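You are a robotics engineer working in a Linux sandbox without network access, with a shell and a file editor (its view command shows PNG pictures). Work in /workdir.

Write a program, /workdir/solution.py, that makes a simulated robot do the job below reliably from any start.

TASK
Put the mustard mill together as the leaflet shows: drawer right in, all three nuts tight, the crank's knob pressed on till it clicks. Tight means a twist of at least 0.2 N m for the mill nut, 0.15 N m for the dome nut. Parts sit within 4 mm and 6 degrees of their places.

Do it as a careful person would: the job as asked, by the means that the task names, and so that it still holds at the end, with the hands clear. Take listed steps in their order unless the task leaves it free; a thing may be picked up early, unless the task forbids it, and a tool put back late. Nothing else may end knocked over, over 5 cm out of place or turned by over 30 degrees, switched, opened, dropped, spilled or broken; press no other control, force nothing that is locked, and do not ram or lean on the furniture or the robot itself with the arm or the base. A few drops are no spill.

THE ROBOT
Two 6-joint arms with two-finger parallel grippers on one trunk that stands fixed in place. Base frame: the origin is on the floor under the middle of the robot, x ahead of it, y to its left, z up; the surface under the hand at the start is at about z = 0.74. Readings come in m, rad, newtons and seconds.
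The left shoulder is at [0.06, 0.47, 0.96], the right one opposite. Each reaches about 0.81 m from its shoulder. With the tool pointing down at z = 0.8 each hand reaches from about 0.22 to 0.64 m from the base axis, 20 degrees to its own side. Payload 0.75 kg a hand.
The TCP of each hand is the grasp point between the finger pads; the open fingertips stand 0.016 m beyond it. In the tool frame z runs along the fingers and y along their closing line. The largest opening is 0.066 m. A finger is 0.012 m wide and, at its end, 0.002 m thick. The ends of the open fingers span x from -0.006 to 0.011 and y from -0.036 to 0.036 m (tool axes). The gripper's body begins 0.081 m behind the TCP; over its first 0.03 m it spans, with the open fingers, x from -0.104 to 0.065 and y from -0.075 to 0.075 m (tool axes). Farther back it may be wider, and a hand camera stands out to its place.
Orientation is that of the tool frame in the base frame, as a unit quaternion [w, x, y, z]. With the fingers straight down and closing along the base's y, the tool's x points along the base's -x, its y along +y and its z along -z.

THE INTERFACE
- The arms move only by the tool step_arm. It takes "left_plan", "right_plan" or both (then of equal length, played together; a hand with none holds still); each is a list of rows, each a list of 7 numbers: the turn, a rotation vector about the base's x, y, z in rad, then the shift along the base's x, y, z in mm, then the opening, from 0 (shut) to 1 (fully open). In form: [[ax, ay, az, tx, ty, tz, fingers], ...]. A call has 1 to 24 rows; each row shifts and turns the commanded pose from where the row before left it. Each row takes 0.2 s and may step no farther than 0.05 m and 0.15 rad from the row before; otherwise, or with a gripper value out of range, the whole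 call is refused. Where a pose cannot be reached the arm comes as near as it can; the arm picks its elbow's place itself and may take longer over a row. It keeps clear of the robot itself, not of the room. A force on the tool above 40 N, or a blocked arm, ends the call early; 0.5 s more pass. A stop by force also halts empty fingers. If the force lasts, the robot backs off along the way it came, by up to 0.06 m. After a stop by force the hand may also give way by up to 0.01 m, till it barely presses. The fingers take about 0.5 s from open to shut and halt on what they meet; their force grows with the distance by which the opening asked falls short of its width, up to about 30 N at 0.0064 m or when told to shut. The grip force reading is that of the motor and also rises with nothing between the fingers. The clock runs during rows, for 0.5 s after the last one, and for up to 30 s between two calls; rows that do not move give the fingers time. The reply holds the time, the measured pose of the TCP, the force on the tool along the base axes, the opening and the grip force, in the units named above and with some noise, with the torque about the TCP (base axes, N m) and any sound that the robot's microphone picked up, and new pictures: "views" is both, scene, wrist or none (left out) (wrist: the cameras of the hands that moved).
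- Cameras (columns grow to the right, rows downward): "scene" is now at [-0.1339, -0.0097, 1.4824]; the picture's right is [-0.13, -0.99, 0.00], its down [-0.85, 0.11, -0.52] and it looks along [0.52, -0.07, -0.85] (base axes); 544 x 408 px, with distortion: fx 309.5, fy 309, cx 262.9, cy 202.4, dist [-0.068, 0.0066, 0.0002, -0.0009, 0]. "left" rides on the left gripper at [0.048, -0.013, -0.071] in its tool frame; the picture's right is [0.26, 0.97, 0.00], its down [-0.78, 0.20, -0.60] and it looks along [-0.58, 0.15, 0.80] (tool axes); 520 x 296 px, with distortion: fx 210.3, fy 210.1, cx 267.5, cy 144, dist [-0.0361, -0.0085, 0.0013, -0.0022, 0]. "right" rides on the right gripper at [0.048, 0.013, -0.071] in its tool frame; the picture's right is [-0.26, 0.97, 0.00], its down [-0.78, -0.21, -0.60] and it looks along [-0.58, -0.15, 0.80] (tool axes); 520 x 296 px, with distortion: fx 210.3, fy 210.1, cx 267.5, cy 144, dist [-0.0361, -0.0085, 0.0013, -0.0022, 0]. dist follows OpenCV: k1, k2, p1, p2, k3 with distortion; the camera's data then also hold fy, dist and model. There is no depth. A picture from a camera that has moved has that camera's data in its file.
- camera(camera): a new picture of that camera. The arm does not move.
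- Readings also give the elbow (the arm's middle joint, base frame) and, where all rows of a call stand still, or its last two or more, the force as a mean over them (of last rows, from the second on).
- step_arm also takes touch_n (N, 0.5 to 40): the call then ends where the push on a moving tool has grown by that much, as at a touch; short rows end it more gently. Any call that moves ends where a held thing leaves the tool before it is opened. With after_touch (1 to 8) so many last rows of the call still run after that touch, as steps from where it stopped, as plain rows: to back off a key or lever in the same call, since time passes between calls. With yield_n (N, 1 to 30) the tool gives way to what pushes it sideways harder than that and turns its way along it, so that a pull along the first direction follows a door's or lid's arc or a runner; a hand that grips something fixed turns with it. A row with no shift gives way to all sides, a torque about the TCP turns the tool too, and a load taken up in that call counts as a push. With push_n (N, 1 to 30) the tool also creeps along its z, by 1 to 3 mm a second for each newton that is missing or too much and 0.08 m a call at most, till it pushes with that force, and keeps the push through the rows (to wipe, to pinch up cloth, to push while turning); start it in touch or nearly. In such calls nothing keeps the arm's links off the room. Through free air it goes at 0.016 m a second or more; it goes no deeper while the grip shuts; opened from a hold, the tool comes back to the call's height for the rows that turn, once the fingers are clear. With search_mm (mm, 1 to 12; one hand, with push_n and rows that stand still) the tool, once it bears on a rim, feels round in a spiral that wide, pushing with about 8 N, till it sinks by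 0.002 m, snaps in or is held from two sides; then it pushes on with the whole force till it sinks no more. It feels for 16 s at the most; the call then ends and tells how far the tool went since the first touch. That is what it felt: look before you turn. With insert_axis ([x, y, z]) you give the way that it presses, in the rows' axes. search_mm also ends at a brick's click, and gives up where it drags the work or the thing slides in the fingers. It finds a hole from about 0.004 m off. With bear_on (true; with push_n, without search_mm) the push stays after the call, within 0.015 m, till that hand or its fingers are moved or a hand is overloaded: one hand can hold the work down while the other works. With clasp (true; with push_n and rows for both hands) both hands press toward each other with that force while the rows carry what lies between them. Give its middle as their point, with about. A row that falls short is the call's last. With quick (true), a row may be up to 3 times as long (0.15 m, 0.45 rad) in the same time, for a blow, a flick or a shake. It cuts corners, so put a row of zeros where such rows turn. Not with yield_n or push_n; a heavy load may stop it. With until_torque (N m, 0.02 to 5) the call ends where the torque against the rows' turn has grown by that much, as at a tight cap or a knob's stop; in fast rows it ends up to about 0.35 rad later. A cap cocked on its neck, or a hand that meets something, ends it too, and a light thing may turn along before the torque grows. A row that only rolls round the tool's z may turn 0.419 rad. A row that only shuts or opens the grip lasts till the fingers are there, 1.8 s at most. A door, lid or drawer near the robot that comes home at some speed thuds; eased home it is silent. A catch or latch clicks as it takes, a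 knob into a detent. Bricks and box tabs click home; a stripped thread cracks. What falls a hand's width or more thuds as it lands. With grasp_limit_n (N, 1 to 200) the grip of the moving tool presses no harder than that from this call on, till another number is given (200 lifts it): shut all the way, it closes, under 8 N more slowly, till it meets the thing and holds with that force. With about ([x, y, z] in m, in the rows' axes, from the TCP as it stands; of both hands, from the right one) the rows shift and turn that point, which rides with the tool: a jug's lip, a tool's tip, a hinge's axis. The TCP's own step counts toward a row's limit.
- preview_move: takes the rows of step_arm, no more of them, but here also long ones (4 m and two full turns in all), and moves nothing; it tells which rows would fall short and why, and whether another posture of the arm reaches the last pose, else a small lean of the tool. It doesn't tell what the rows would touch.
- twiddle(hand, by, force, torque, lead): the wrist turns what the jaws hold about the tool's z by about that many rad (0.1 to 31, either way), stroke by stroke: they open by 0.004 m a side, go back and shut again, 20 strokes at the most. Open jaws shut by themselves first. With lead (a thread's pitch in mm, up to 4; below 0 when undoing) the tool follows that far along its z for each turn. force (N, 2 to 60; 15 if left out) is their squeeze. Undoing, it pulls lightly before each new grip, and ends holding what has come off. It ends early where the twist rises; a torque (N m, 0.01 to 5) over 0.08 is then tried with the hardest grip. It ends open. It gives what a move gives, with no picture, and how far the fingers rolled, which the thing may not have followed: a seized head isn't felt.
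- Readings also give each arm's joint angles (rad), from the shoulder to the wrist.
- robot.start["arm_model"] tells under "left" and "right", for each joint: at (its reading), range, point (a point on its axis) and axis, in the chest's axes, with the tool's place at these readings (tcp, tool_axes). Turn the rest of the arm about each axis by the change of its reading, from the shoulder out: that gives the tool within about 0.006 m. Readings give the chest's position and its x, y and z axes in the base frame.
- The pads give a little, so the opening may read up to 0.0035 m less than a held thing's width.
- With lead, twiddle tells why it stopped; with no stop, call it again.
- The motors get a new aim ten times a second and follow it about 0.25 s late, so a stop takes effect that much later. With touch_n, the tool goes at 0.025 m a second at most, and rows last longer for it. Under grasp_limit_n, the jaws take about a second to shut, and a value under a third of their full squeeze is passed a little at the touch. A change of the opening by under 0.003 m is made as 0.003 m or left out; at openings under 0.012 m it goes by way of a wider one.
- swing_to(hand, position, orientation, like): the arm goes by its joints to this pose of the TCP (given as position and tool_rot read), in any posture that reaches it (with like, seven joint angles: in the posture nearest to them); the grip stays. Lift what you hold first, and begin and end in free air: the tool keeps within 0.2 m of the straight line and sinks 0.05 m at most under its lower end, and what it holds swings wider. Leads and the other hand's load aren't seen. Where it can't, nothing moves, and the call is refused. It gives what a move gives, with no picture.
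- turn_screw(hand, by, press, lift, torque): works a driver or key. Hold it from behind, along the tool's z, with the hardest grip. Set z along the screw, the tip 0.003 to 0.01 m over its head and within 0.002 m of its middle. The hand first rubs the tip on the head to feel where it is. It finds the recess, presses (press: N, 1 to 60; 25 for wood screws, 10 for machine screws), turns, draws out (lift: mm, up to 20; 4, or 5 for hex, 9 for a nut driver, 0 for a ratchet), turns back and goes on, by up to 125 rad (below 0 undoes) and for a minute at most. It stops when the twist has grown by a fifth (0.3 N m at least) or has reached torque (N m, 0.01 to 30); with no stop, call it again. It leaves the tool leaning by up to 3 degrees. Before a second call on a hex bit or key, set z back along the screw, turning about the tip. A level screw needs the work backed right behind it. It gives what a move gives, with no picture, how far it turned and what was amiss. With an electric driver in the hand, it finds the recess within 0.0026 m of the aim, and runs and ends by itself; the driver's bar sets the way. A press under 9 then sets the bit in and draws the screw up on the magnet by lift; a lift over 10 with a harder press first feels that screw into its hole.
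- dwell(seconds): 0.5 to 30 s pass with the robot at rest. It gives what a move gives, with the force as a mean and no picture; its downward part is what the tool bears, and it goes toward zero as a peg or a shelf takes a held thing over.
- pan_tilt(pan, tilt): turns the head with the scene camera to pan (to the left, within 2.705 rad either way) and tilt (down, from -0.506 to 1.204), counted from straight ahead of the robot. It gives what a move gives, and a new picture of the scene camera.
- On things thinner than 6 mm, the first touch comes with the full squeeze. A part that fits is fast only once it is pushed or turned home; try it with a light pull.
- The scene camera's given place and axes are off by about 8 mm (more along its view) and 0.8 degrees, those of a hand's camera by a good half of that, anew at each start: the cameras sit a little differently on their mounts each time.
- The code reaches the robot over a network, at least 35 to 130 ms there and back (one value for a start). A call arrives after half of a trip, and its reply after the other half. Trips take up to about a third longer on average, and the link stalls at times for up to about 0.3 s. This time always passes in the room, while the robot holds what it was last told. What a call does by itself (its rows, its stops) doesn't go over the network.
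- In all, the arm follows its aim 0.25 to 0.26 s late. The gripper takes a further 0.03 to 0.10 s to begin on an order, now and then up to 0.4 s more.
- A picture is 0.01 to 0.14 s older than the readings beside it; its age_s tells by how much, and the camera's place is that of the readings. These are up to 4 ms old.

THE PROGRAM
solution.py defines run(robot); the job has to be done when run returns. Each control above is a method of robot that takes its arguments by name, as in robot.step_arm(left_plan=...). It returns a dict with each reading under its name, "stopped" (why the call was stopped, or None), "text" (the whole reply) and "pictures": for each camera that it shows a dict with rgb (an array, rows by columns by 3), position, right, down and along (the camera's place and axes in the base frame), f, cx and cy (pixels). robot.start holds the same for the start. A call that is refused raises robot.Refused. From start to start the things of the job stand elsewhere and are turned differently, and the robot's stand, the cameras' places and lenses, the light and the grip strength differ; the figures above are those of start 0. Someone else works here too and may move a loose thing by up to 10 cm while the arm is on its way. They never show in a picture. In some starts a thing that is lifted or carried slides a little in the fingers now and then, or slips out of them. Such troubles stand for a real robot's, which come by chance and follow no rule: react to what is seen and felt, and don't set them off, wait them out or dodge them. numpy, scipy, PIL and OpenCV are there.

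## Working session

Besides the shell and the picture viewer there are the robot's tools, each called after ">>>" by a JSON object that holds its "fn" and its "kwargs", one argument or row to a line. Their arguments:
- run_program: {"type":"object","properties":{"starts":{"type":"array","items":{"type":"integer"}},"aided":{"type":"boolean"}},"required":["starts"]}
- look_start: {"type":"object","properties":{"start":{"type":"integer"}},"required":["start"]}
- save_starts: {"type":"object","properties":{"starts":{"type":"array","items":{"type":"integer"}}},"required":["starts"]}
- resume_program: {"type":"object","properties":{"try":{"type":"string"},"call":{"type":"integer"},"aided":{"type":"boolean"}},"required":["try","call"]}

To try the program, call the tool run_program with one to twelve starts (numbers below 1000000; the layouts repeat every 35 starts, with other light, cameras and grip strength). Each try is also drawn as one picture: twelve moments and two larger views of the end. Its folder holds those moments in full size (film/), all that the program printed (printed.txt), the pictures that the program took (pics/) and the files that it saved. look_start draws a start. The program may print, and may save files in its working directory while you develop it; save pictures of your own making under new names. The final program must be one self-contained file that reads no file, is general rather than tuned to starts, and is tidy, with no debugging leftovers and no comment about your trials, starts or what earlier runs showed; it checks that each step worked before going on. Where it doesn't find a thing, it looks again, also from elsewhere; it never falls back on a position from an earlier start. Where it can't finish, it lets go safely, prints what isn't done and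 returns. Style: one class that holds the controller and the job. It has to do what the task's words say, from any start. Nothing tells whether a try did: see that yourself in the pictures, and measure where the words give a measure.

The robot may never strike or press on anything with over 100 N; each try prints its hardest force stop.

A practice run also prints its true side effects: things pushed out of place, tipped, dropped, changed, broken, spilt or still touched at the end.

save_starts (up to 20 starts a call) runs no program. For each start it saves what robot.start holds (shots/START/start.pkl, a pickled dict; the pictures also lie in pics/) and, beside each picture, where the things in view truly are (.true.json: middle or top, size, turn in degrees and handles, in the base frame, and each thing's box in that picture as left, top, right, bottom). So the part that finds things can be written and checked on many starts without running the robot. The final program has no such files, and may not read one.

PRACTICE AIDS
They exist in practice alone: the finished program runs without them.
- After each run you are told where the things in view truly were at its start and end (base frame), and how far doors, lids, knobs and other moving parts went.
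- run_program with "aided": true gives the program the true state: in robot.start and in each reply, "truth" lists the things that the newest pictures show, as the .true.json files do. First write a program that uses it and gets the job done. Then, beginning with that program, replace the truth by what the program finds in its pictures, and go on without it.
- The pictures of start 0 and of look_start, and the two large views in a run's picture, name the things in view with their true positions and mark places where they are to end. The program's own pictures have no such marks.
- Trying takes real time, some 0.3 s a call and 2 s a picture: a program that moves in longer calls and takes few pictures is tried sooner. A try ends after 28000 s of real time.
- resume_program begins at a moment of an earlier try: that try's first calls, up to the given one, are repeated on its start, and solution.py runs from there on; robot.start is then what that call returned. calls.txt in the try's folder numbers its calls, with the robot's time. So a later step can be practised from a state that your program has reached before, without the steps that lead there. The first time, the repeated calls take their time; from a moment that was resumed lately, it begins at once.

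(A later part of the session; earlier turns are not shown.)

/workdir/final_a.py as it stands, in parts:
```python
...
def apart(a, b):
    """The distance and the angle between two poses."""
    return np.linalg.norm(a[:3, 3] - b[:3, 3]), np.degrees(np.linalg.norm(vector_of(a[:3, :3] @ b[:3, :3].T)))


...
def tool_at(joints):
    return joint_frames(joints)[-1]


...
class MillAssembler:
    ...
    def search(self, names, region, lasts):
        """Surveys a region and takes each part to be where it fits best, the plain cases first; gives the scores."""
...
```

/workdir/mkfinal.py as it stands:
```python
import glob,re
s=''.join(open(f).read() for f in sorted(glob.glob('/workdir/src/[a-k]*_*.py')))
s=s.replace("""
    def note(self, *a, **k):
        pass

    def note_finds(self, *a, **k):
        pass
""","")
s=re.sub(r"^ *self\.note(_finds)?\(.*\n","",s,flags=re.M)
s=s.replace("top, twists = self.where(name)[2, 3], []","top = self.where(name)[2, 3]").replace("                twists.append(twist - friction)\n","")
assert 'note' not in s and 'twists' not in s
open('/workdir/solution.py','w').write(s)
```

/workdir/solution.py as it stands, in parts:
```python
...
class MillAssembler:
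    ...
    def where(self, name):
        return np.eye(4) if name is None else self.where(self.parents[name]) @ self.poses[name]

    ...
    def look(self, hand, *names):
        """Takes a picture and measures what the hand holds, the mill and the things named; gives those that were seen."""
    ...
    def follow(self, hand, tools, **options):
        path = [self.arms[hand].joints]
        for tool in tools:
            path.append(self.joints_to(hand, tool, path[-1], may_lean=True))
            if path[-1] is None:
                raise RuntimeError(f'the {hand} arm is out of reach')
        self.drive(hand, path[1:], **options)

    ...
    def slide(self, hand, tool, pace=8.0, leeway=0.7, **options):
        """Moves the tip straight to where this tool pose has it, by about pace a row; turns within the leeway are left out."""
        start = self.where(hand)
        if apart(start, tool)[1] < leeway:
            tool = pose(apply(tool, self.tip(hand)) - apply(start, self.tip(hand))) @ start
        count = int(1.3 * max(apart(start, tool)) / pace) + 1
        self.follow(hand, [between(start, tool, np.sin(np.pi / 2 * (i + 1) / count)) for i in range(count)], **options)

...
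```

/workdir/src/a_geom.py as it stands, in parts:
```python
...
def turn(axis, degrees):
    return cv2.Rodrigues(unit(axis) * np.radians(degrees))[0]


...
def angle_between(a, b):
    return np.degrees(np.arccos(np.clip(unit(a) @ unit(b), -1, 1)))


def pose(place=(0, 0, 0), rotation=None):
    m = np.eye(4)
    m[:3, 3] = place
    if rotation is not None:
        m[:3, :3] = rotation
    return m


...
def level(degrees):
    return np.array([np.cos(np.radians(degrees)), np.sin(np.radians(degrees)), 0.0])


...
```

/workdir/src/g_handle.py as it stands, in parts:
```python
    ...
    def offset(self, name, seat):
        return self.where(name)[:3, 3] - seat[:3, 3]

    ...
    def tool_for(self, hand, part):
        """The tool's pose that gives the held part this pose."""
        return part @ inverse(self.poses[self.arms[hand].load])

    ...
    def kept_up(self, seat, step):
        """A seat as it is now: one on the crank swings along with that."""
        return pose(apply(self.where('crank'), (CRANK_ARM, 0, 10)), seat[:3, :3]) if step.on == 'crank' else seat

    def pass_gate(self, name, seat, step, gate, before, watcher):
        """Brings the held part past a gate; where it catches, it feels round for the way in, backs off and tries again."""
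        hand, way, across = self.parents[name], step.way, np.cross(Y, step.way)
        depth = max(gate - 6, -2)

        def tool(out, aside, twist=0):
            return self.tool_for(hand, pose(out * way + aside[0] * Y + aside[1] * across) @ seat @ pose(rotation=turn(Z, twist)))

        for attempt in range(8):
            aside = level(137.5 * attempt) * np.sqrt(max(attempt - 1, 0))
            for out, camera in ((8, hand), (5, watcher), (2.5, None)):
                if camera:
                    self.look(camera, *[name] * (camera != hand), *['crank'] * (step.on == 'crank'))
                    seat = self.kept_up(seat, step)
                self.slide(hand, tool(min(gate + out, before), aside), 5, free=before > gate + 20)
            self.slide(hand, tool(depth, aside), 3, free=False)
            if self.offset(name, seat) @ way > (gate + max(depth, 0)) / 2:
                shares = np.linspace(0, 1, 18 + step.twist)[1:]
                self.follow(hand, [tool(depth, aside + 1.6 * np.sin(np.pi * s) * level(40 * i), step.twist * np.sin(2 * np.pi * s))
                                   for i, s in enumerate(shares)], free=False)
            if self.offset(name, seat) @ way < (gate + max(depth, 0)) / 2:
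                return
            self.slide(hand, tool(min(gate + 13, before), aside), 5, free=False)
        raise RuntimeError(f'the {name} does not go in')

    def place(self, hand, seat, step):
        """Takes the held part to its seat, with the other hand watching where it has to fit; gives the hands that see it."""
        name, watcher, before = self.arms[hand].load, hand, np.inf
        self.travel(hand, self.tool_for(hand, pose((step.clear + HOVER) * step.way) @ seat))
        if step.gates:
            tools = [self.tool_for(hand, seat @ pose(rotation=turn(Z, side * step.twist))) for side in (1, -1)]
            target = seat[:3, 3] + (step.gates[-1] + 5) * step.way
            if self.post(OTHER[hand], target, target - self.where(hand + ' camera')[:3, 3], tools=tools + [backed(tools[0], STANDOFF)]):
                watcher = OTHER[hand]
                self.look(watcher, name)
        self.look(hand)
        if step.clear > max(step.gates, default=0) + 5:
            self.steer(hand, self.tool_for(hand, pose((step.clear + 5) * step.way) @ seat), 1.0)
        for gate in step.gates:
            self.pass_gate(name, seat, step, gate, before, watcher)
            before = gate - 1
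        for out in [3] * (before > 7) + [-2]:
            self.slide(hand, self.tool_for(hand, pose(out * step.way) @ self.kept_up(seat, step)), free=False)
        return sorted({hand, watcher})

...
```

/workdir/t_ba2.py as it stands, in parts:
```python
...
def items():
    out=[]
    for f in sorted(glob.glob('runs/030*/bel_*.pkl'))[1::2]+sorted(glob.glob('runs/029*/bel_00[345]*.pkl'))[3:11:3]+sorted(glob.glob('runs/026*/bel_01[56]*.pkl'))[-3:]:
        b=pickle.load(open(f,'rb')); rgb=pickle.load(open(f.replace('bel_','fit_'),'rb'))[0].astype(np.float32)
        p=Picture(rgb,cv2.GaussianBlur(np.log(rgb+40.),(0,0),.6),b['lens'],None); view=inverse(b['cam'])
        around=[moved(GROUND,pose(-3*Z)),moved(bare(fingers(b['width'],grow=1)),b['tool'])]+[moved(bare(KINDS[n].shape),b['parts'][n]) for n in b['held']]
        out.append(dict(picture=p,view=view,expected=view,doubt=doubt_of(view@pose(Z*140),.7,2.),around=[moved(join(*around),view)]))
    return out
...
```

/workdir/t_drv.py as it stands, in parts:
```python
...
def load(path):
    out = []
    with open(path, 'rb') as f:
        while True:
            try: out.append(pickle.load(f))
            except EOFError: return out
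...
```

```bash
cd /workdir && cat > t_aim.py <<'EOF'
import sys,pickle,glob
exec(open('/workdir/final_a.py').read())
np.set_printoptions(precision=1,suppress=True,linewidth=200)
for spec in sys.argv[1:]:
    run,a,b=spec.split(':'); a,b=int(a),int(b)
    f=open(f'runs/{run}/drives.pkl','rb'); print(run)
    while True:
        try: d=pickle.load(f)
        except EOFError: break
        if a<=d['call']<=b:
            w,q,q0=tool_at(d['wanted']),tool_at(d['q']),tool_at(d['q0'])
            print(d['call'],d['hand'][0],'rows',d['rows'],'F' if d['free'] else '-','want',w[:3,3]-q0[:3,3],'%.1fd'%apart(w,q0)[1],'miss',q[:3,3]-w[:3,3],'%.1fd'%apart(w,q)[1],'aim-q',d['aim'][:3,3]-q[:3,3],'dq',np.round((d['q']-d['wanted'])*1000).astype(int),'q2 %.2f q4 %.2f'%(d['q'][2],d['q'][4]))
EOF
OMP_NUM_THREADS=1 python3 t_aim.py 049_start96:565:573 049_start79:394:401 049_start71:1026:1036 049_start47:803:808| cut -c1-200
```

```text
049_start96
565 r rows 29 - want [-1.2  7.  13.6] 142.5d miss [ 0.   0.7 -0.9] 0.4d aim-q [ 1.2  3.2 14.2] dq [  0  -6  14  -2 -14   6] q2 0.74 q4 1.37
568 r rows 21 F want [  1.8  -7.3 -12.8] 143.4d miss [-0.2  1.1 -2. ] 0.3d aim-q [ 3.9 -0.5 13.7] dq [ 1  1  7  5 -7 -1] q2 0.49 q4 1.54
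570 r rows 1 F want [ 0.2 -1.2  1.9] 0.0d miss [ 3.3  0.8 15.3] 1.4d aim-q [ 3.3 -0.2 27.2] dq [  0  17 -86  -4  41  21] q2 0.40 q4 1.58
571 r rows 3 F want [ -3.4  -0.9 -15.2] 1.4d miss [ -0.7  -1.5 -10.2] 1.0d aim-q [ 1.5  4.3 30.9] dq [ -1   3  26  -2 -16  -2] q2 0.54 q4 1.51
572 r rows 2 F want [ 0.6  1.5 10.2] 1.0d miss [ 0.3 -0.8  5.3] 0.5d aim-q [ 2.   4.4 30.1] dq [ -1  -4 -10  -2  10  -1] q2 0.50 q4 1.54
573 r rows 1 F want [-0.4  0.8 -5.3] 0.1d miss [-1.4 -1.2 -7.1] 0.6d aim-q [ 1.6  4.2 30. ] dq [  0 -10  43   0 -23 -10] q2 0.56 q4 1.50
049_start79
394 r rows 18 F want [ 3.  -6.7 -8.5] 123.6d miss [-0.5  0.9  0.5] 0.6d aim-q [ 4.4 -0.1 14.1] dq [ 3 -4  5 -3 -5 11] q2 0.67 q4 1.30
396 r rows 1 F want [ 1.  -0.7 -0.7] 0.0d miss [-0.3  0.7  1. ] 0.3d aim-q [ 4.3 -0.1 14. ] dq [  1   4 -11   1   8   0] q2 0.65 q4 1.31
397 r rows 1 F want [ 0.3 -0.7 -1. ] 0.0d miss [-1.7  0.3 -3.6] 0.3d aim-q [ 3.  -0.8 11.1] dq [  1   0  11   2  -4 -10] q2 0.66 q4 1.30
398 r rows 1 F want [ 1.7 -0.3  3.6] 0.0d miss [ 0.2 -0.1  2.1] 0.4d aim-q [ 4.1  0.1 13.7] dq [ 0 -3  0  0  0 -4] q2 0.64 q4 1.32
399 r rows 1 F want [-0.3  0.1 -2.1] 0.0d miss [-1.1 -1.2 -8.9] 0.7d aim-q [ 3.2 -0.3 12.7] dq [-1  5 18  2 -9 -7] q2 0.66 q4 1.30
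400 r rows 2 F want [1.1 1.2 8.9] 0.9d miss [0.4 0.2 3.5] 0.4d aim-q [ 0.4  3.6 28.3] dq [ -1   9 -29  -2  20   9] q2 0.63 q4 1.32
401 r rows 1 F want [-0.4 -0.3 -3.5] 0.0d miss [1.3 0.6 5.5] 0.4d aim-q [ 0.   3.5 27.8] dq [  0   0 -17  -1   7   8] q2 0.63 q4 1.32
049_start71
1026 l rows 23 F want [ 111.5 -250.5  164.9] 68.2d miss [ 0.8 -0.7 -3.5] 0.9d aim-q [ 3.2  0.5 19.6] dq [  1  51 -92  -4  52  -7] q2 0.30 q4 1.16
1028 r rows 26 F want [227.6 306.5 -96.6] 85.2d miss [ 0.3 -0.5 -0.3] 0.4d aim-q [ 1.8  3.5 12.4] dq [-2  2 -4 -6  4 10] q2 1.61 q4 0.88
1032 l rows 3 F want [-0.2 -0.  -9.1] 0.9d miss [  1.3   0.1 -19.2] 1.3d aim-q [-0.8 -3.2 18.9] dq [  2  35 -13  -1   0   1] q2 0.38 q4 1.09
1034 l rows 5 F want [-0.4 -0.  16.1] 3.9d miss [-0.6 -0.2 16.9] 1.1d aim-q [ 2.2  1.8 31.3] dq [  0 -13 -23  -5  18  11] q2 0.37 q4 1.11
1035 l rows 6 F want [  0.4   0.3 -19.5] 1.4d miss [0.3 0.2 0. ] 0.2d aim-q [ 3.3  0.8 13.2] dq [  1  -9  19   0 -13  -3] q2 0.41 q4 1.08
1036 l rows 5 - want [-0.2 -0.3 -8.7] 0.8d miss [ 1.2 -0.1 -2.6] 0.3d aim-q [ 3.   0.1 21.3] dq [  1  -6  23   3 -22  -3] q2 0.41 q4 1.07
049_start47
804 r rows 6 F want [-0.6 -1.4 -3. ] 39.9d miss [ 0.5  0.7 -0.6] 0.3d aim-q [ 3.7  0.8 13.6] dq [-1  3 -2  4 -2  0] q2 0.63 q4 1.44
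806 r rows 1 F want [ 0.3 -0.6  0.4] 0.0d miss [1.2 1.  8. ] 0.9d aim-q [ 4.   1.  29.5] dq [ -1   2 -28   2  17  -3] q2 0.60 q4 1.46
807 r rows 2 F want [-1.3 -0.9 -8. ] 0.9d miss [-0.2 -1.  -7.3] 0.5d aim-q [-0.4  3.4 11.4] dq [ -1   3  18   0 -14  -1] q2 0.64 q4 1.43
808 r rows 2 F want [0.1 1.1 7.3] 0.0d miss [-0.6 -0.4  0.1] 0.2d aim-q [ 1.1  4.2 13.1] dq [ 1 -3  5 -1  0  1] q2 0.61 q4 1.45
```

```bash
cd /workdir && for s in 38:1249 72:1240 76:1093; do k=${s%:*}; n=${s#*:}; grep -h "^\[$((n-3)) \|^\[$((n-2)) \|^\[$((n-1)) \|^\[$n " runs/049_start$k/log.txt | sed 's/  */ /g' | cut -c1-420; grep -h "^$n\b\|^ *$n[ :.]" runs/049_start$k/calls.txt | cut -c1-300; echo; done; grep -h "^\[111[0-3] " runs/049_start76/log.txt | cut -c1-400
```

```text
[1247 2114s] look r right 0.94/149 0.1mm 0.0d; mill 0.64/283 1.1mm 0.3d; board 0.97/22 0.5mm 0.2d; crank 0.64/141 0.6mm 0.8d
[1247 2114s] LEAD ('right', 70, 30) 15.649372877007849 22
[1249 2121s] REPLY {'right hand out of reach, approached as far as the arm can': "row 6 (row 6: the arm can't take that pose from this posture; short by 0.006 m and 0.035 rad)"}
[1249 2121s] TROUBLE the right arm fell short ['point_crank:2062', 'point_crank:1688', 'lead_crank:1655', 'travel:1287', 'drive:2074', 'drive:1178', 'send:1160']
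1249 2120.6 s step_arm

[1238 2030s] look r right 0.94/149 0.1mm 0.1d; mill 0.72/103 0.7mm 0.2d; crank 0.74/127 0.3mm 0.5d
[1238 2030s] LEAD ('right', 45, 0) 9.74241808896897 9
[1240 2037s] REPLY {'right hand out of reach, approached as far as the arm can': "row 4 (row 4: the arm can't take that pose from this posture; short by 0.005 m and 0.035 rad)"}
[1240 2037s] TROUBLE the right arm fell short ['point_crank:2062', 'point_crank:1688', 'lead_crank:1655', 'travel:1287', 'drive:2074', 'drive:1178', 'send:1160']
1240 2036.6 s step_arm

[1092 1911s] look r right 0.96/145 0.1mm 0.1d; mill 0.65/229 0.6mm 0.2d; board 0.97/25 0.5mm 0.1d; crank 0.62/156 1.9mm 2.3d
[1092 1911s] LEAD ('right', 70, -15) 10.729064310623839 10
[1093 1913s] REPLY {'right hand out of reach, approached as far as the arm can': "row 4 (row 4: the arm can't take that pose from this posture; short by 0.004 m and 0.035 rad)"}
[1093 1913s] TROUBLE the right arm fell short ['point_crank:2062', 'point_crank:1688', 'lead_crank:1655', 'travel:1287', 'drive:2074', 'drive:1178', 'send:1160']
1093 1912.8 s step_arm

[1111 1938s] look r right 0.96/145 0.2mm 0.1d; mill 0.70/135 0.8mm 0.3d; crank 0.68/119 1.2mm 1.0d
[1111 1938s] POINTED crank: true [ -1. -39. 166.] yaw -91.0 tilt 0 | believed [ -1.4 -38.4 166.3] tilt 0.7 yaw -91
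[1111 1938s] CHECKPOINT pointed1111 call 1111 shots 265 cpu 190
[1111 1938s] PLAN knob right crank [ -1.3 -78.5 163.2] cost 2.8 pick az -51 lean 1 place az 29 lean 90
[1113 1944s] REPLY {'right hand out of reach, approached as far as the arm can': "row 4 (row 4: the arm can't take that pose from this posture; short by 0.006 m and 0.035 rad)"}
[1113 1944s] TROUBLE the right arm fell short ['put_on:1906', 'move:2056', 'move:1534', 'pick:1435', 'travel:1287', 'drive:2074', 'drive:1178']
```

```bash
cd /workdir && OMP_NUM_THREADS=1 python3 - <<'EOF'
import pickle,numpy as np
np.set_printoptions(precision=2,suppress=True,linewidth=200)
for k,n in ((38,1249),(72,1240),(76,1093),(76,1113)):
    f=open(f'runs/049_start{k}/drives.pkl','rb'); print(k,n)
    while True:
        try: d=pickle.load(f)
        except EOFError: break
        if n-6<=d['call']<=n+9 and d['hand']=='right': print(' ',d['call'],d['rows'],'q0',d['q0'],'wanted',d['wanted'])
EOF
```

```text
38 1249
  1243 18 q0 [ 1.07  0.77  1.08 -0.75  1.43  1.86] wanted [ 0.69  0.3   1.89 -0.45  0.19  0.63]
  1246 9 q0 [ 1.06  0.67  1.27 -0.78  1.28  1.84] wanted [ 1.13  0.63  1.22 -0.76  1.39  1.82]
  1253 23 q0 [ 1.04  0.19  2.03  0.6   0.04 -0.06] wanted [ 0.   -0.55  1.95  0.    1.5   0.  ]
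  1255 24 q0 [ 0.01 -0.55  1.95 -0.    1.5   0.01] wanted [ 0.91  0.24  2.27  0.5  -0.61 -0.24]
  1257 5 q0 [ 0.91  0.23  2.26  0.51 -0.6  -0.24] wanted [ 0.89  0.31  2.17  0.48 -0.6  -0.22]
  1258 1 q0 [ 0.89  0.32  2.18  0.48 -0.6  -0.23] wanted [ 0.89  0.31  2.18  0.47 -0.59 -0.23]
72 1240
  1234 16 q0 [ 0.91  0.33  2.18  0.6  -0.68 -0.39] wanted [ 0.24  0.52  1.83 -1.68 -1.18  0.83]
  1237 9 q0 [ 0.24  0.51  1.81 -1.67 -1.2   0.85] wanted [ 0.13  0.45  1.85 -1.75 -1.28  0.87]
  1244 17 q0 [ 0.28  0.09  2.   -0.37 -0.02 -0.23] wanted [ 0.   -0.55  1.95  0.    1.5   0.  ]
  1246 23 q0 [ 0.01 -0.55  1.96 -0.01  1.5   0.01] wanted [ 0.42  0.1   2.05  0.96  0.48 -1.4 ]
  1248 5 q0 [ 0.41  0.1   2.04  0.95  0.49 -1.38] wanted [ 0.45  0.17  2.01  1.01  0.44 -1.43]
76 1093
  1088 19 q0 [ 1.15  0.64  1.31 -0.79  1.45  1.98] wanted [ 0.76  0.12  2.18 -1.19  0.17  1.29]
  1091 9 q0 [ 0.75  0.09  2.16 -0.92  0.17  1.04] wanted [ 0.78 -0.08  2.23 -0.67  0.26  0.8 ]
  1097 17 q0 [ 0.72 -0.13  2.29  0.21  0.05 -0.13] wanted [ 0.   -0.55  1.95  0.    1.5   0.  ]
  1099 20 q0 [-0.   -0.55  1.95  0.    1.5  -0.01] wanted [ 0.65  0.04  2.58 -0.17 -0.72  0.02]
  1101 5 q0 [ 0.64  0.04  2.58 -0.17 -0.72  0.03] wanted [ 0.65  0.13  2.5  -0.16 -0.74  0.02]
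  1102 1 q0 [ 0.66  0.13  2.51 -0.15 -0.74  0.02] wanted [ 0.65  0.13  2.5  -0.16 -0.73  0.02]
76 1113
  1107 10 q0 [ 0.66  0.21  2.42 -0.15 -0.71  0.01] wanted [ 0.27  0.41  2.05 -1.45 -1.    0.69]
  1110 9 q0 [ 0.27  0.41  2.04 -1.45 -1.01  0.69] wanted [ 0.15  0.32  2.12 -1.55 -1.08  0.72]
  1118 26 q0 [ 0.24  0.11  2.38 -0.97 -0.   -0.59] wanted [ 0.   -0.55  1.95  0.    1.5   0.  ]
  1120 15 q0 [-0.   -0.55  1.96 -0.    1.5  -0.  ] wanted [ 0.24 -0.38  2.37 -0.04  1.14 -0.86]
```

```bash
cd /workdir && python3 - <<'EOF'
import re,glob,collections
out=collections.defaultdict(list)
for f in sorted(glob.glob('runs/04[5-9]_start*/log.txt')):
    name=None; tilts=[]; posted=False
    for l in open(f):
        m=re.search(r'PLAN (\D+?)( \d)? (left|right) (\w+)',l)
        if m: name=m.group(1); tilts=[]; posted=False
        if ' post ' in l: posted=True
        m=re.search(r' at .* tilt ([\d.]+)',l)
        if m and posted: tilts.append(float(m.group(1)))
        if 'PASSED' in l and tilts:
            out[name].append((max(tilts[:3]),max(tilts),f[5:-8],l.split()[0])); tilts=[]
for n,v in out.items():
    v.sort(reverse=True); print(n,len(v),v[:3])
EOF
grep -h "" runs/049_start47/log.txt | sed -n '/^\[829 /,/^\[885 /p' | grep -v "look\|post" | sed 's/  */ /g; s/\[ /[/g' | cut -c1-130 | head -36
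```

```text
drawer 20 [(0.9, 0.9, '049_start46', '[123'), (0.8, 0.8, '049_start86', '[118'), (0.7, 0.7, '049_start48', '[111')]
ring 20 [(0.7, 0.7, '048_start55', '[154'), (0.6, 0.8, '048_start74', '[161'), (0.6, 0.6, '049_start79', '[145')]
cone 26 [(1.0, 1.0, '048_start50', '[103'), (0.9, 0.9, '049_start50', '[104'), (0.8, 0.8, '049_start86', '[201')]
pillar 39 [(1.0, 1.0, '049_start79', '[240'), (0.9, 0.9, '048_start73', '[254'), (0.7, 0.7, '049_start48', '[285')]
bridge 38 [(1.2, 1.2, '049_start101', '[339'), (0.9, 0.9, '049_start96', '[411'), (0.9, 0.9, '049_start71', '[396')]
crank 37 [(10.2, 10.2, '049_start71', '[1036'), (0.9, 1.2, '048_start50', '[370'), (0.9, 0.9, '049_start72', '[869')]
hopper 12 [(0.7, 0.7, '049_start47', '[210'), (0.6, 0.6, '049_start96', '[270'), (0.6, 0.6, '049_start38', '[227')]
mill nut 24 [(0.9, 0.9, '049_start71', '[671'), (0.6, 0.6, '049_start86', '[421'), (0.6, 0.6, '049_start79', '[751')]
dome nut 11 [(1.0, 1.0, '049_start47', '[996'), (0.7, 0.7, '049_start46', '[1000'), (0.6, 0.6, '049_start38', '[952')]
knob 11 [(0.8, 0.8, '049_start101', '[1187'), (0.7, 0.8, '049_start86', '[1188'), (0.6, 1.0, '049_start46', '[1335')]
[829 1413s] CHECKPOINT millnut2 call 829 shots 200 cpu 143
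[829 1413s] PLAN crank left mill [0. 0. 153.2] cost 9.2 pick az -46 lean 56 place az -52 lean 52
[843 1437s] width 23.5
[844 1438s] at [-119.8 293.3 40.9] miss [0.5 -0.5 0.6] tilt 6.9 yaw 120.1 F [4.3 -4.6 -11.8]
[849 1451s] JUMP crank 0.49
[850 1451s] JUMP crank 0.45
[852 1453s] at [0.9 -0.2 180.7] miss [0.9 -0.2 0.5] tilt 0.1 yaw 109.9 F [13.1 -20.7 -4.2]
[853 1453s] JUMP crank 0.37
[854 1455s] at [1.5 1. 176.5] miss [1.5 1. -0.7] tilt 0.1 yaw 110.0 F [-11.8 20.2 -1.5]
[855 1456s] at [0.8 -0.2 176.8] miss [0.8 -0.2 2.1] tilt 0.0 yaw 109.9 F [2.4 -1.7 3.6]
[856 1457s] at [1.7 -3.4 176.3] miss [1.7 -3.4 10.1] tilt 1.4 yaw 109.7 F [5.6 -7.8 6.7]
[860 1470s] at [-2. 0.3 179.8] miss [-2. 0.3 -5.4] tilt 0.2 yaw 110.1 F [-9.1 15.6 -1.9]
[861 1470s] JUMP crank 0.46
[862 1472s] at [-3.1 -0.9 179. ] miss [-3.1 -0.9 -1.2] tilt 0.1 yaw 109.9 F [12.2 -21.6 -4.1]
[863 1472s] JUMP crank 0.49
[864 1474s] at [0.3 -0.2 176.9] miss [0.3 -0.2 -0.3] tilt 0.0 yaw 110.0 F [-0.1 -2.1 2.6]
[865 1474s] at [0.9 0.2 175.8] miss [0.9 0.2 1.1] tilt 0.1 yaw 110.0 F [1. -2.7 2.7]
[866 1476s] at [3.1 0.8 167.5] miss [3.1 0.8 1.3] tilt 1.1 yaw 110.8 F [0.7 -0.5 2.2]
[866 1476s] PASSED crank 19 calls 16
[868 1477s] at [1.1 0.2 166.6] miss [1.1 0.2 -2.1] tilt 0.3 yaw 110.8 F [5.8 -11.6 -12.5]
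[870 1478s] at [0.3 -0.2 168.1] miss [0.3 -0.2 2.4] tilt 0.5 yaw 110.4 F [3.5 -8.8 -9.3]
[871 1479s] at [0.8 -0.2 163.6] miss [0.8 -0.2 0.4] tilt 0.7 yaw 110.6 F [-0.2 -1. 1.8]
[872 1481s] at [0.9 -0.2 161.3] miss [0.9 -0.2 6.6] tilt 1.0 yaw 110.3 F [-4.3 7.4 9. ]
[874 1488s] TROUBLE the left arm fell short ['put_on:1906', 'move:2056', 'move:1535', 'place:1511', 'pass_gate:2067', 'pass_gate:1
[878 1496s] width 24.7
[879 1498s] at [9.6 -5.4 232.2] miss [7.8 -1.6 42. ] tilt 7.5 yaw 107.8 F [2.1 -2.1 -5.4]
[884 1507s] at [-122.3 293.8 29.7] miss [-2. 0. 0.4] tilt 6.3 yaw 120.1 F [-3.3 1.3 7.3]
[885 1508s] at [-121.5 294.3 27.7] miss [-1.2 0.5 -1.6] tilt 6.5 yaw 120.0 F [-3. 1.3 6. ]
```

```bash
cd /workdir && mkdir -p old/src_v11 && cp src/*.py old/src_v11/ && python3 - <<'EOF'
p='src/g_handle.py'; s=open(p).read()
old=s[s.index("    def pass_gate("):s.index("    def place(")]
new='''    def pass_gate(self, name, seat, step, gate, before, watcher):
        """Brings the held part past a gate; where it catches, it feels round for the way in, backs off and tries again.

        Each try starts at another twist, as the shaft may turn along with a crank that bears on it.
        """
        hand, way, across = self.parents[name], step.way, np.cross(Y, step.way)
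        depth = max(gate - 6, -2)

        def tool(out, aside, phase):
            twist = pose(rotation=turn(Z, step.twist * np.sin(phase)))
            return self.tool_for(hand, pose(out * way + aside[0] * Y + aside[1] * across) @ seat @ twist)

        for attempt in range(9):
            aside, phase = level(137.5 * attempt) * np.sqrt(max(attempt - 1, 0)), (0, -0.68, 0.68)[attempt % 3]
            for out, camera in ((8, hand), (5, watcher), (2.5, None)):
                if camera:
                    self.look(camera, *[name] * (camera != hand), *['crank'] * (step.on == 'crank'))
                    seat = self.kept_up(seat, step)
                self.slide(hand, tool(min(gate + out, before), aside, phase), 5, free=before > gate + 20)
                if angle_between(self.where(name)[:3, 2], Z) > 5:
                    raise RuntimeError(f'the {name} lies awry in the hand')
            self.slide(hand, tool(depth, aside, phase), 3, free=False)
            if self.offset(name, seat) @ way > (gate + max(depth, 0)) / 2:
                shares = np.linspace(0, 1, 18 + step.twist)[1:]
                self.follow(hand, [tool(depth, aside + 1.6 * np.sin(np.pi * s) * level(40 * i), phase + 2 * np.pi * s)
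                                   for i, s in enumerate(shares)], free=False)
            if self.offset(name, seat) @ way < (gate + max(depth, 0)) / 2:
                return
            self.slide(hand, tool(min(gate + 13, before), aside, phase), 5, free=False)
        raise RuntimeError(f'the {name} does not go in')

'''
s=s.replace(old,new); open(p,'w').write(s)
EOF
python3 mkfinal.py; for n in 120 125 130; do awk -v n=$n 'length>n' solution.py | wc -l; done; cat src/a_geom.py
```

```text
98
63
38
"""Puts the mustard mill together.

Lengths are in mm, angles in degrees unless a name says otherwise, poses are 4x4 matrices.
The hand cameras are located by fitting edge models of the mill and its parts to their pictures,
so that each part is steered onto its seat by what the camera sees, not by the joint readings.
"""
import contextlib
import functools
import itertools
from collections import Counter, namedtuple
from types import SimpleNamespace

import cv2
import numpy as np
from scipy import ndimage
from scipy.optimize import least_squares
from scipy.spatial import ConvexHull, cKDTree
from scipy.spatial.transform import Rotation

# ---------------------------------------------------------------- poses

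X, Y, Z = np.eye(3)


def unit(v):
    v = np.asarray(v, float)
    return v / np.maximum(np.linalg.norm(v, axis=-1, keepdims=True), 1e-12)


def turn(axis, degrees):
    return cv2.Rodrigues(unit(axis) * np.radians(degrees))[0]


def turn_of(vector):
    return cv2.Rodrigues(np.array(vector, float))[0]


def vector_of(rotation):
    """Rotation vector in rad."""
    return Rotation.from_matrix(rotation).as_rotvec()


def turn_between(a, b):
    """The shortest rotation that takes direction a to direction b."""
    a, b = unit(a), unit(b)
    cross = np.cross(a, b)
    if np.linalg.norm(cross) < 1e-9:
        return np.eye(3) if a @ b > 0 else turn(np.cross(a, X if abs(a[0]) < 0.9 else Y), 180)
    return turn_of(unit(cross) * np.arctan2(np.linalg.norm(cross), a @ b))


def angle_between(a, b):
    return np.degrees(np.arccos(np.clip(unit(a) @ unit(b), -1, 1)))


def pose(place=(0, 0, 0), rotation=None):
    m = np.eye(4)
    m[:3, 3] = place
    if rotation is not None:
        m[:3, :3] = rotation
    return m


def inverse(m):
    return pose(-m[:3, :3].T @ m[:3, 3], m[:3, :3].T)


def apply(m, points):
    return np.asarray(points, float) @ m[:3, :3].T + m[:3, 3]


def turned_about(point, rotation):
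    return pose(np.asarray(point) - rotation @ point, rotation)


def screw(vector):
    k = np.cross(np.eye(3), vector)
    return np.eye(3) + k / 2 + k @ k / 6 + k @ k @ k / 24


def pose_of(motion):
    """The pose that a small motion (three turns in rad, three shifts) leads to."""
    return pose(screw(motion[:3]) @ motion[3:], turn_of(motion[:3]))


def motion_of(m):
    vector = vector_of(m[:3, :3])
    return np.concatenate([vector, np.linalg.solve(screw(vector), m[:3, 3])])


def adjoint(frame):
    """Carries small motions out of a frame."""
    carry = np.zeros((6, 6))
    carry[:3, :3] = carry[3:, 3:] = frame[:3, :3]
    carry[3:, :3] = np.cross(frame[:3, 3], frame[:3, :3].T).T
    return carry


def doubt_of(frame, turns, shifts):
    """Covariance of a small motion, from spreads about and along the axes of a frame."""
    root = adjoint(frame) * np.concatenate([np.radians(turns) * np.ones(3), shifts * np.ones(3)])
    return root @ root.T


def apart(a, b):
    """The distance and the angle between two poses."""
    return np.linalg.norm(a[:3, 3] - b[:3, 3]), np.degrees(np.linalg.norm(vector_of(a[:3, :3] @ b[:3, :3].T)))


def between(a, b, share):
    rotation = turn_of(share * vector_of(b[:3, :3] @ a[:3, :3].T)) @ a[:3, :3]
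    return pose(a[:3, 3] + share * (b[:3, 3] - a[:3, 3]), rotation)


def heading(v):
    return np.degrees(np.arctan2(v[1], v[0]))


def level(degrees):
    return np.array([np.cos(np.radians(degrees)), np.sin(np.radians(degrees)), 0.0])


def lattice(*spans):
    return np.stack(np.meshgrid(*spans), -1).reshape(-1, len(spans)).astype(float)


def wrap(degrees, period=360.0):
    return (degrees + period / 2) % period - period / 2


# ---------------------------------------------------------------- shapes

# points and tangents sample the edges. An edge with the normals of its two faces shows only as an outline.
# flanks are turned surfaces, whose outline depends on the view; blocks (convex) and lathes are the solids.
Shape = namedtuple('Shape', 'points tangents faces weights flanks blocks lathes')
NOTHING = Shape(np.zeros((0, 3)), np.zeros((0, 3)), np.zeros((0, 2, 3)), np.zeros(0), [], [], [])
SPACING = 2.0


def edges(points, tangents, weight):
    return Shape(points, tangents, np.zeros((len(points), 2, 3)), np.full(len(points), float(weight)), [], [], [])


def join(*shapes):
    shapes = (NOTHING, *shapes)
    return Shape(*(np.concatenate([s[i] for s in shapes]) for i in range(4)),
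                 *(sum((s[i] for s in shapes), []) for i in range(4, 7)))


def bare(shape):
    """The solids of a shape without its edges."""
    return NOTHING._replace(blocks=shape.blocks, lathes=shape.lathes)


def moved(shape, m):
    back, rotation = inverse(m), m[:3, :3].T
    blocks = [(planes @ back, colour, [(apply(m, c), a @ rotation, r) for c, a, r in bores])
              for planes, colour, bores in shape.blocks]
    flanks, lathes = ([(m @ frame, *rest) for frame, *rest in items] for items in (shape.flanks, shape.lathes))
    return Shape(apply(m, shape.points), shape.tangents @ rotation, shape.faces @ rotation, shape.weights,
                 flanks, blocks, lathes)


def line(a, b, weight=1.0, spacing=SPACING):
    a, b = np.array(a, float), np.array(b, float)
    n = max(1, int(np.linalg.norm(b - a) / spacing + 0.013))
    share = (np.arange(n)[:, None] + 1.0) / (n + 1)
    return edges(a + share * (b - a), np.tile(unit(b - a), (n, 1)), weight)


def outline(corners, z, weight=1.0, spacing=SPACING):
    return join(*(line((*a, z), (*b, z), weight, spacing) for a, b in zip(corners, np.roll(corners, -1, 0))))


def circle(radius, z, at=(0, 0), weight=1.0):
    n = max(14, int(2 * np.pi * radius / SPACING + 0.013))
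    a = (np.arange(n) + 0.5) * 2 * np.pi / n
    ring = np.stack([np.cos(a), np.sin(a), 0 * a], 1)
    return edges(ring * radius + (*at, z), np.cross(Z, ring), weight)


def block(corners, colour, bores=()):
    """The convex solid around the corners, less the bores (x, y, radius) along z; it has no edges."""
    planes = np.unique(np.round(ConvexHull(corners).equations, 6), axis=0)
    holes = [(np.array([x, y, 0.0]), Z, r) for x, y, r in bores]
    return NOTHING._replace(blocks=[(planes, colour, holes)])


def prism(corners, z0, z1, colour, weight=1.0, spacing=SPACING, bores=()):
    solid = block([(*c, z) for c in corners for z in (z0, z1)], colour, bores)
    if not weight:
        return solid
    uprights = [line((*c, z0), (*c, z1), weight, spacing) for c in corners]
    return join(solid, outline(corners, z0, weight, spacing), outline(corners, z1, weight, spacing), *uprights)


def rectangle(x0, x1, y0, y1):
    return [(x0, y0), (x1, y0), (x1, y1), (x0, y1)]


def box(x0, x1, y0, y1, z0, z1, colour, weight=1.0, spacing=SPACING, bores=()):
    return prism(rectangle(x0, x1, y0, y1), z0, z1, colour, weight, spacing, bores)


def lathe(profile, colour, at=(0, 0), weight=1.0):
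    """A turned solid about z. The profile's points are (radius, z, weight of the edge there; 0 for a smooth bend)."""
    frame = pose((*at, 0))
    cuts = np.array([(*a[:2], *b[:2]) for a, b in zip(profile, profile[1:])], float)
    flanks = [(frame, *cut, weight) for cut in cuts if cut[3] - cut[1] > 1.2 and min(cut[0], cut[2]) > 0]
    circles = []
    for i, (r, z, sharp) in enumerate(profile):
        if r > 0 and sharp:
            circles.append(circle(r, z, at, sharp))
        elif r > 0 and 0 < i < len(cuts):
            rim = circle(r, z, at, weight)
            out = np.cross(rim.tangents, Z)
            faces = [(z1 - z0) * out + (r0 - r1) * Z for r0, z0, r1, z1 in cuts[i - 1:i + 1]]
            circles.append(rim._replace(faces=np.stack(faces, 1)))
    return join(NOTHING._replace(flanks=flanks, lathes=[(frame, cuts, colour)]), *circles)


def edges_seen_from(shape, eye):
    """The edge samples of a shape, with the outlines that its turned surfaces have for this eye."""
    shown = (shape.faces * (shape.points - eye)[:, None]).sum(2).prod(1) <= 0
    points, tangents, weights = [shape.points[shown]], [shape.tangents[shown]], [shape.weights[shown]]
    for frame, r0, z0, r1, z1, weight in shape.flanks:
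        ex, ey, ez = (eye - frame[:3, 3]) @ frame[:3, :3]
        cosine = (r0 + (r1 - r0) * (ez - z0) / (z1 - z0)) / max(np.hypot(ex, ey), 1e-6)
        if abs(cosine) > 0.97:
            continue
        n = max(1, int(np.hypot(r1 - r0, z1 - z0) / SPACING + 0.013))
        share = (np.arange(n)[:, None] + 0.5) / n
        for side in (-1, 1):
            a = np.arctan2(ey, ex) + side * np.arccos(cosine)
            low, high = apply(frame, [(r * np.cos(a), r * np.sin(a), z) for r, z in ((r0, z0), (r1, z1))])
            points.append(low + share * (high - low))
            tangents.append(np.tile(unit(high - low), (n, 1)))
            weights.append(np.full(n, weight))
    return np.concatenate(points), np.concatenate(tangents), np.concatenate(weights)


def skin(shape):
    """Points on a shape's edges and all over its turned surfaces."""
    points = [shape.points]
    for frame, cuts, _ in shape.lathes:
        for r0, z0, r1, z1 in cuts:
            n = int(np.hypot(r1 - r0, z1 - z0) / 4) + 1
            points += [apply(frame, circle(r0 + (r1 - r0) * i / n, z0 + (z1 - z0) * i / n).points[::2]) for i in range(n)]
    return np.concatenate(points)


def gap(shape, points):
    """How far the points at least stay from a shape's blocks; negative inside."""
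    return min((planes[:, :3] @ points.T + planes[:, 3:]).max(0).min(initial=999.0) for planes, _, _ in shape.blocks)


def cast(shape, eye, rays):
    """Depth, in ray lengths, and colour of what each ray from the eye meets first."""
    depth, colours = np.full(len(rays), np.inf), np.full(len(rays), -1)
    with np.errstate(divide='ignore', invalid='ignore'):
        for planes, colour, bores in shape.blocks:
            slope = rays @ planes[:, :3].T
            t = -(planes[:, :3] @ eye + planes[:, 3]) / slope
            near = np.where(slope < 0, t, -np.inf).max(1)
            far = np.where(slope >= 0, t, np.inf).min(1)
            for centre, axis, radius in bores:
                e, d = np.cross(eye - centre, axis), np.cross(rays, axis)
                a, b, c = (d * d).sum(1), d @ e, e @ e - radius ** 2
                inside = a * near ** 2 + 2 * b * near + c < 0
                near = np.where(inside, (np.sqrt(b * b - a * c) - b) / a, near)
            hit = (near < far) & (near > 0) & (near < depth)
            depth[hit], colours[hit] = near[hit], colour
        for frame, cuts, colour in shape.lathes:
            e, d = (eye - frame[:3, 3]) @ frame[:3, :3], rays @ frame[:3, :3]
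            middle = Z * (cuts[:, 1].min() + cuts[:, 3].max()) / 2
            size = np.hypot(cuts[:, [0, 2]], cuts[:, [1, 3]] - middle[2]).max() + 0.1
            close = np.flatnonzero((e - middle) @ (e - middle) - (d @ (e - middle)) ** 2 / (d * d).sum(1) < size ** 2)
            if not len(close):
                continue
            dx, dy, dz = d[close].T[:, :, None]
            r0, z0, r1, z1 = cuts.T
            flat = np.abs(z1 - z0) < 1e-6
            k = (r1 - r0) / np.where(flat, 1, z1 - z0)
            r = r0 + k * (e[2] - z0)
            a = dx * dx + dy * dy - (k * dz) ** 2
            b = e[0] * dx + e[1] * dy - r * k * dz
            root = np.sqrt(b * b - a * (e[0] ** 2 + e[1] ** 2 - r * r))
            t = (z0 - e[2]) / dz
            out = np.hypot(e[0] + t * dx, e[1] + t * dy)
            best = np.where(flat & ((out - r0) * (out - r1) <= 0) & (t > 0), t, np.inf)
            for t in ((-b - root) / a, (-b + root) / a):
                z = e[2] + t * dz
                best = np.minimum(best, np.where(~flat & ((z - z0) * (z - z1) <= 0) & (t > 0), t, np.inf))
            best = best.min(1)
            hit = best < depth[close]
            depth[close[hit]], colours[close[hit]] = best[hit], colour
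    return depth, colours


# ---------------------------------------------------------------- pictures

# lens is (fx, fy, cx, cy, k1, k2, p1, p2); given is the camera's pose as the robot reckons it
Picture = namedtuple('Picture', 'rgb tone lens given')


def picture_of(data):
    rgb = np.asarray(data['rgb'], np.float32)
    lens = (data['f'], data.get('fy', data['f']), data['cx'], data['cy'], *np.asarray(data.get('dist', np.zeros(4)))[:4])
    axes = Rotation.from_matrix(np.array([data['right'], data['down'], data['along']]).T).as_matrix()
    tone = cv2.GaussianBlur(np.log(rgb + 40.0), (0, 0), 0.6)
    return Picture(rgb, tone, lens, pose(np.asarray(data['position']) * 1000, axes))


def project(lens, points):
    """Pixels of points given in the camera's frame; far outside the picture for those out of view."""
    fx, fy, cx, cy, k1, k2, p1, p2 = lens
    z = np.maximum(points[..., 2], 1e-3)
    x, y = points[..., 0] / z, points[..., 1] / z
    rr = np.minimum(x * x + y * y, 2.9)
    bend = 1 + k1 * rr + k2 * rr * rr
    return np.stack([cx + fx * (x * bend + 2 * p1 * x * y + p2 * (rr + 2 * x * x)),
                     cy + fy * (y * bend + 2 * p2 * x * y + p1 * (rr + 2 * y * y))], -1)


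def rays_of(lens, pixels):
    """Rays of unit depth, in the camera's frame."""
    pixels = np.asarray(pixels, float)
    rays = np.concatenate([(pixels - lens[2:4]) / lens[:2], np.ones(pixels.shape[:-1] + (1,))], -1)
    for _ in range(12):
        rays[..., :2] += (pixels - project(lens, rays)) / lens[:2]
    return rays


def sample(image, pixels):
    flat = pixels.reshape(-1, 2).astype(np.float32)
    grid = np.resize(flat, (-(-len(flat) // 512), 512, 2))
    values = cv2.remap(image, grid, None, cv2.INTER_LINEAR, borderMode=cv2.BORDER_REPLICATE)
    return values.reshape((-1,) + image.shape[2:])[:len(flat)].reshape(pixels.shape[:-1] + image.shape[2:])


def in_frame(picture, pixels, margin=2):
    rows, columns = picture.rgb.shape[:2]
    return ((pixels >= margin) & (pixels <= (columns - 1 - margin, rows - 1 - margin))).all(-1)
```

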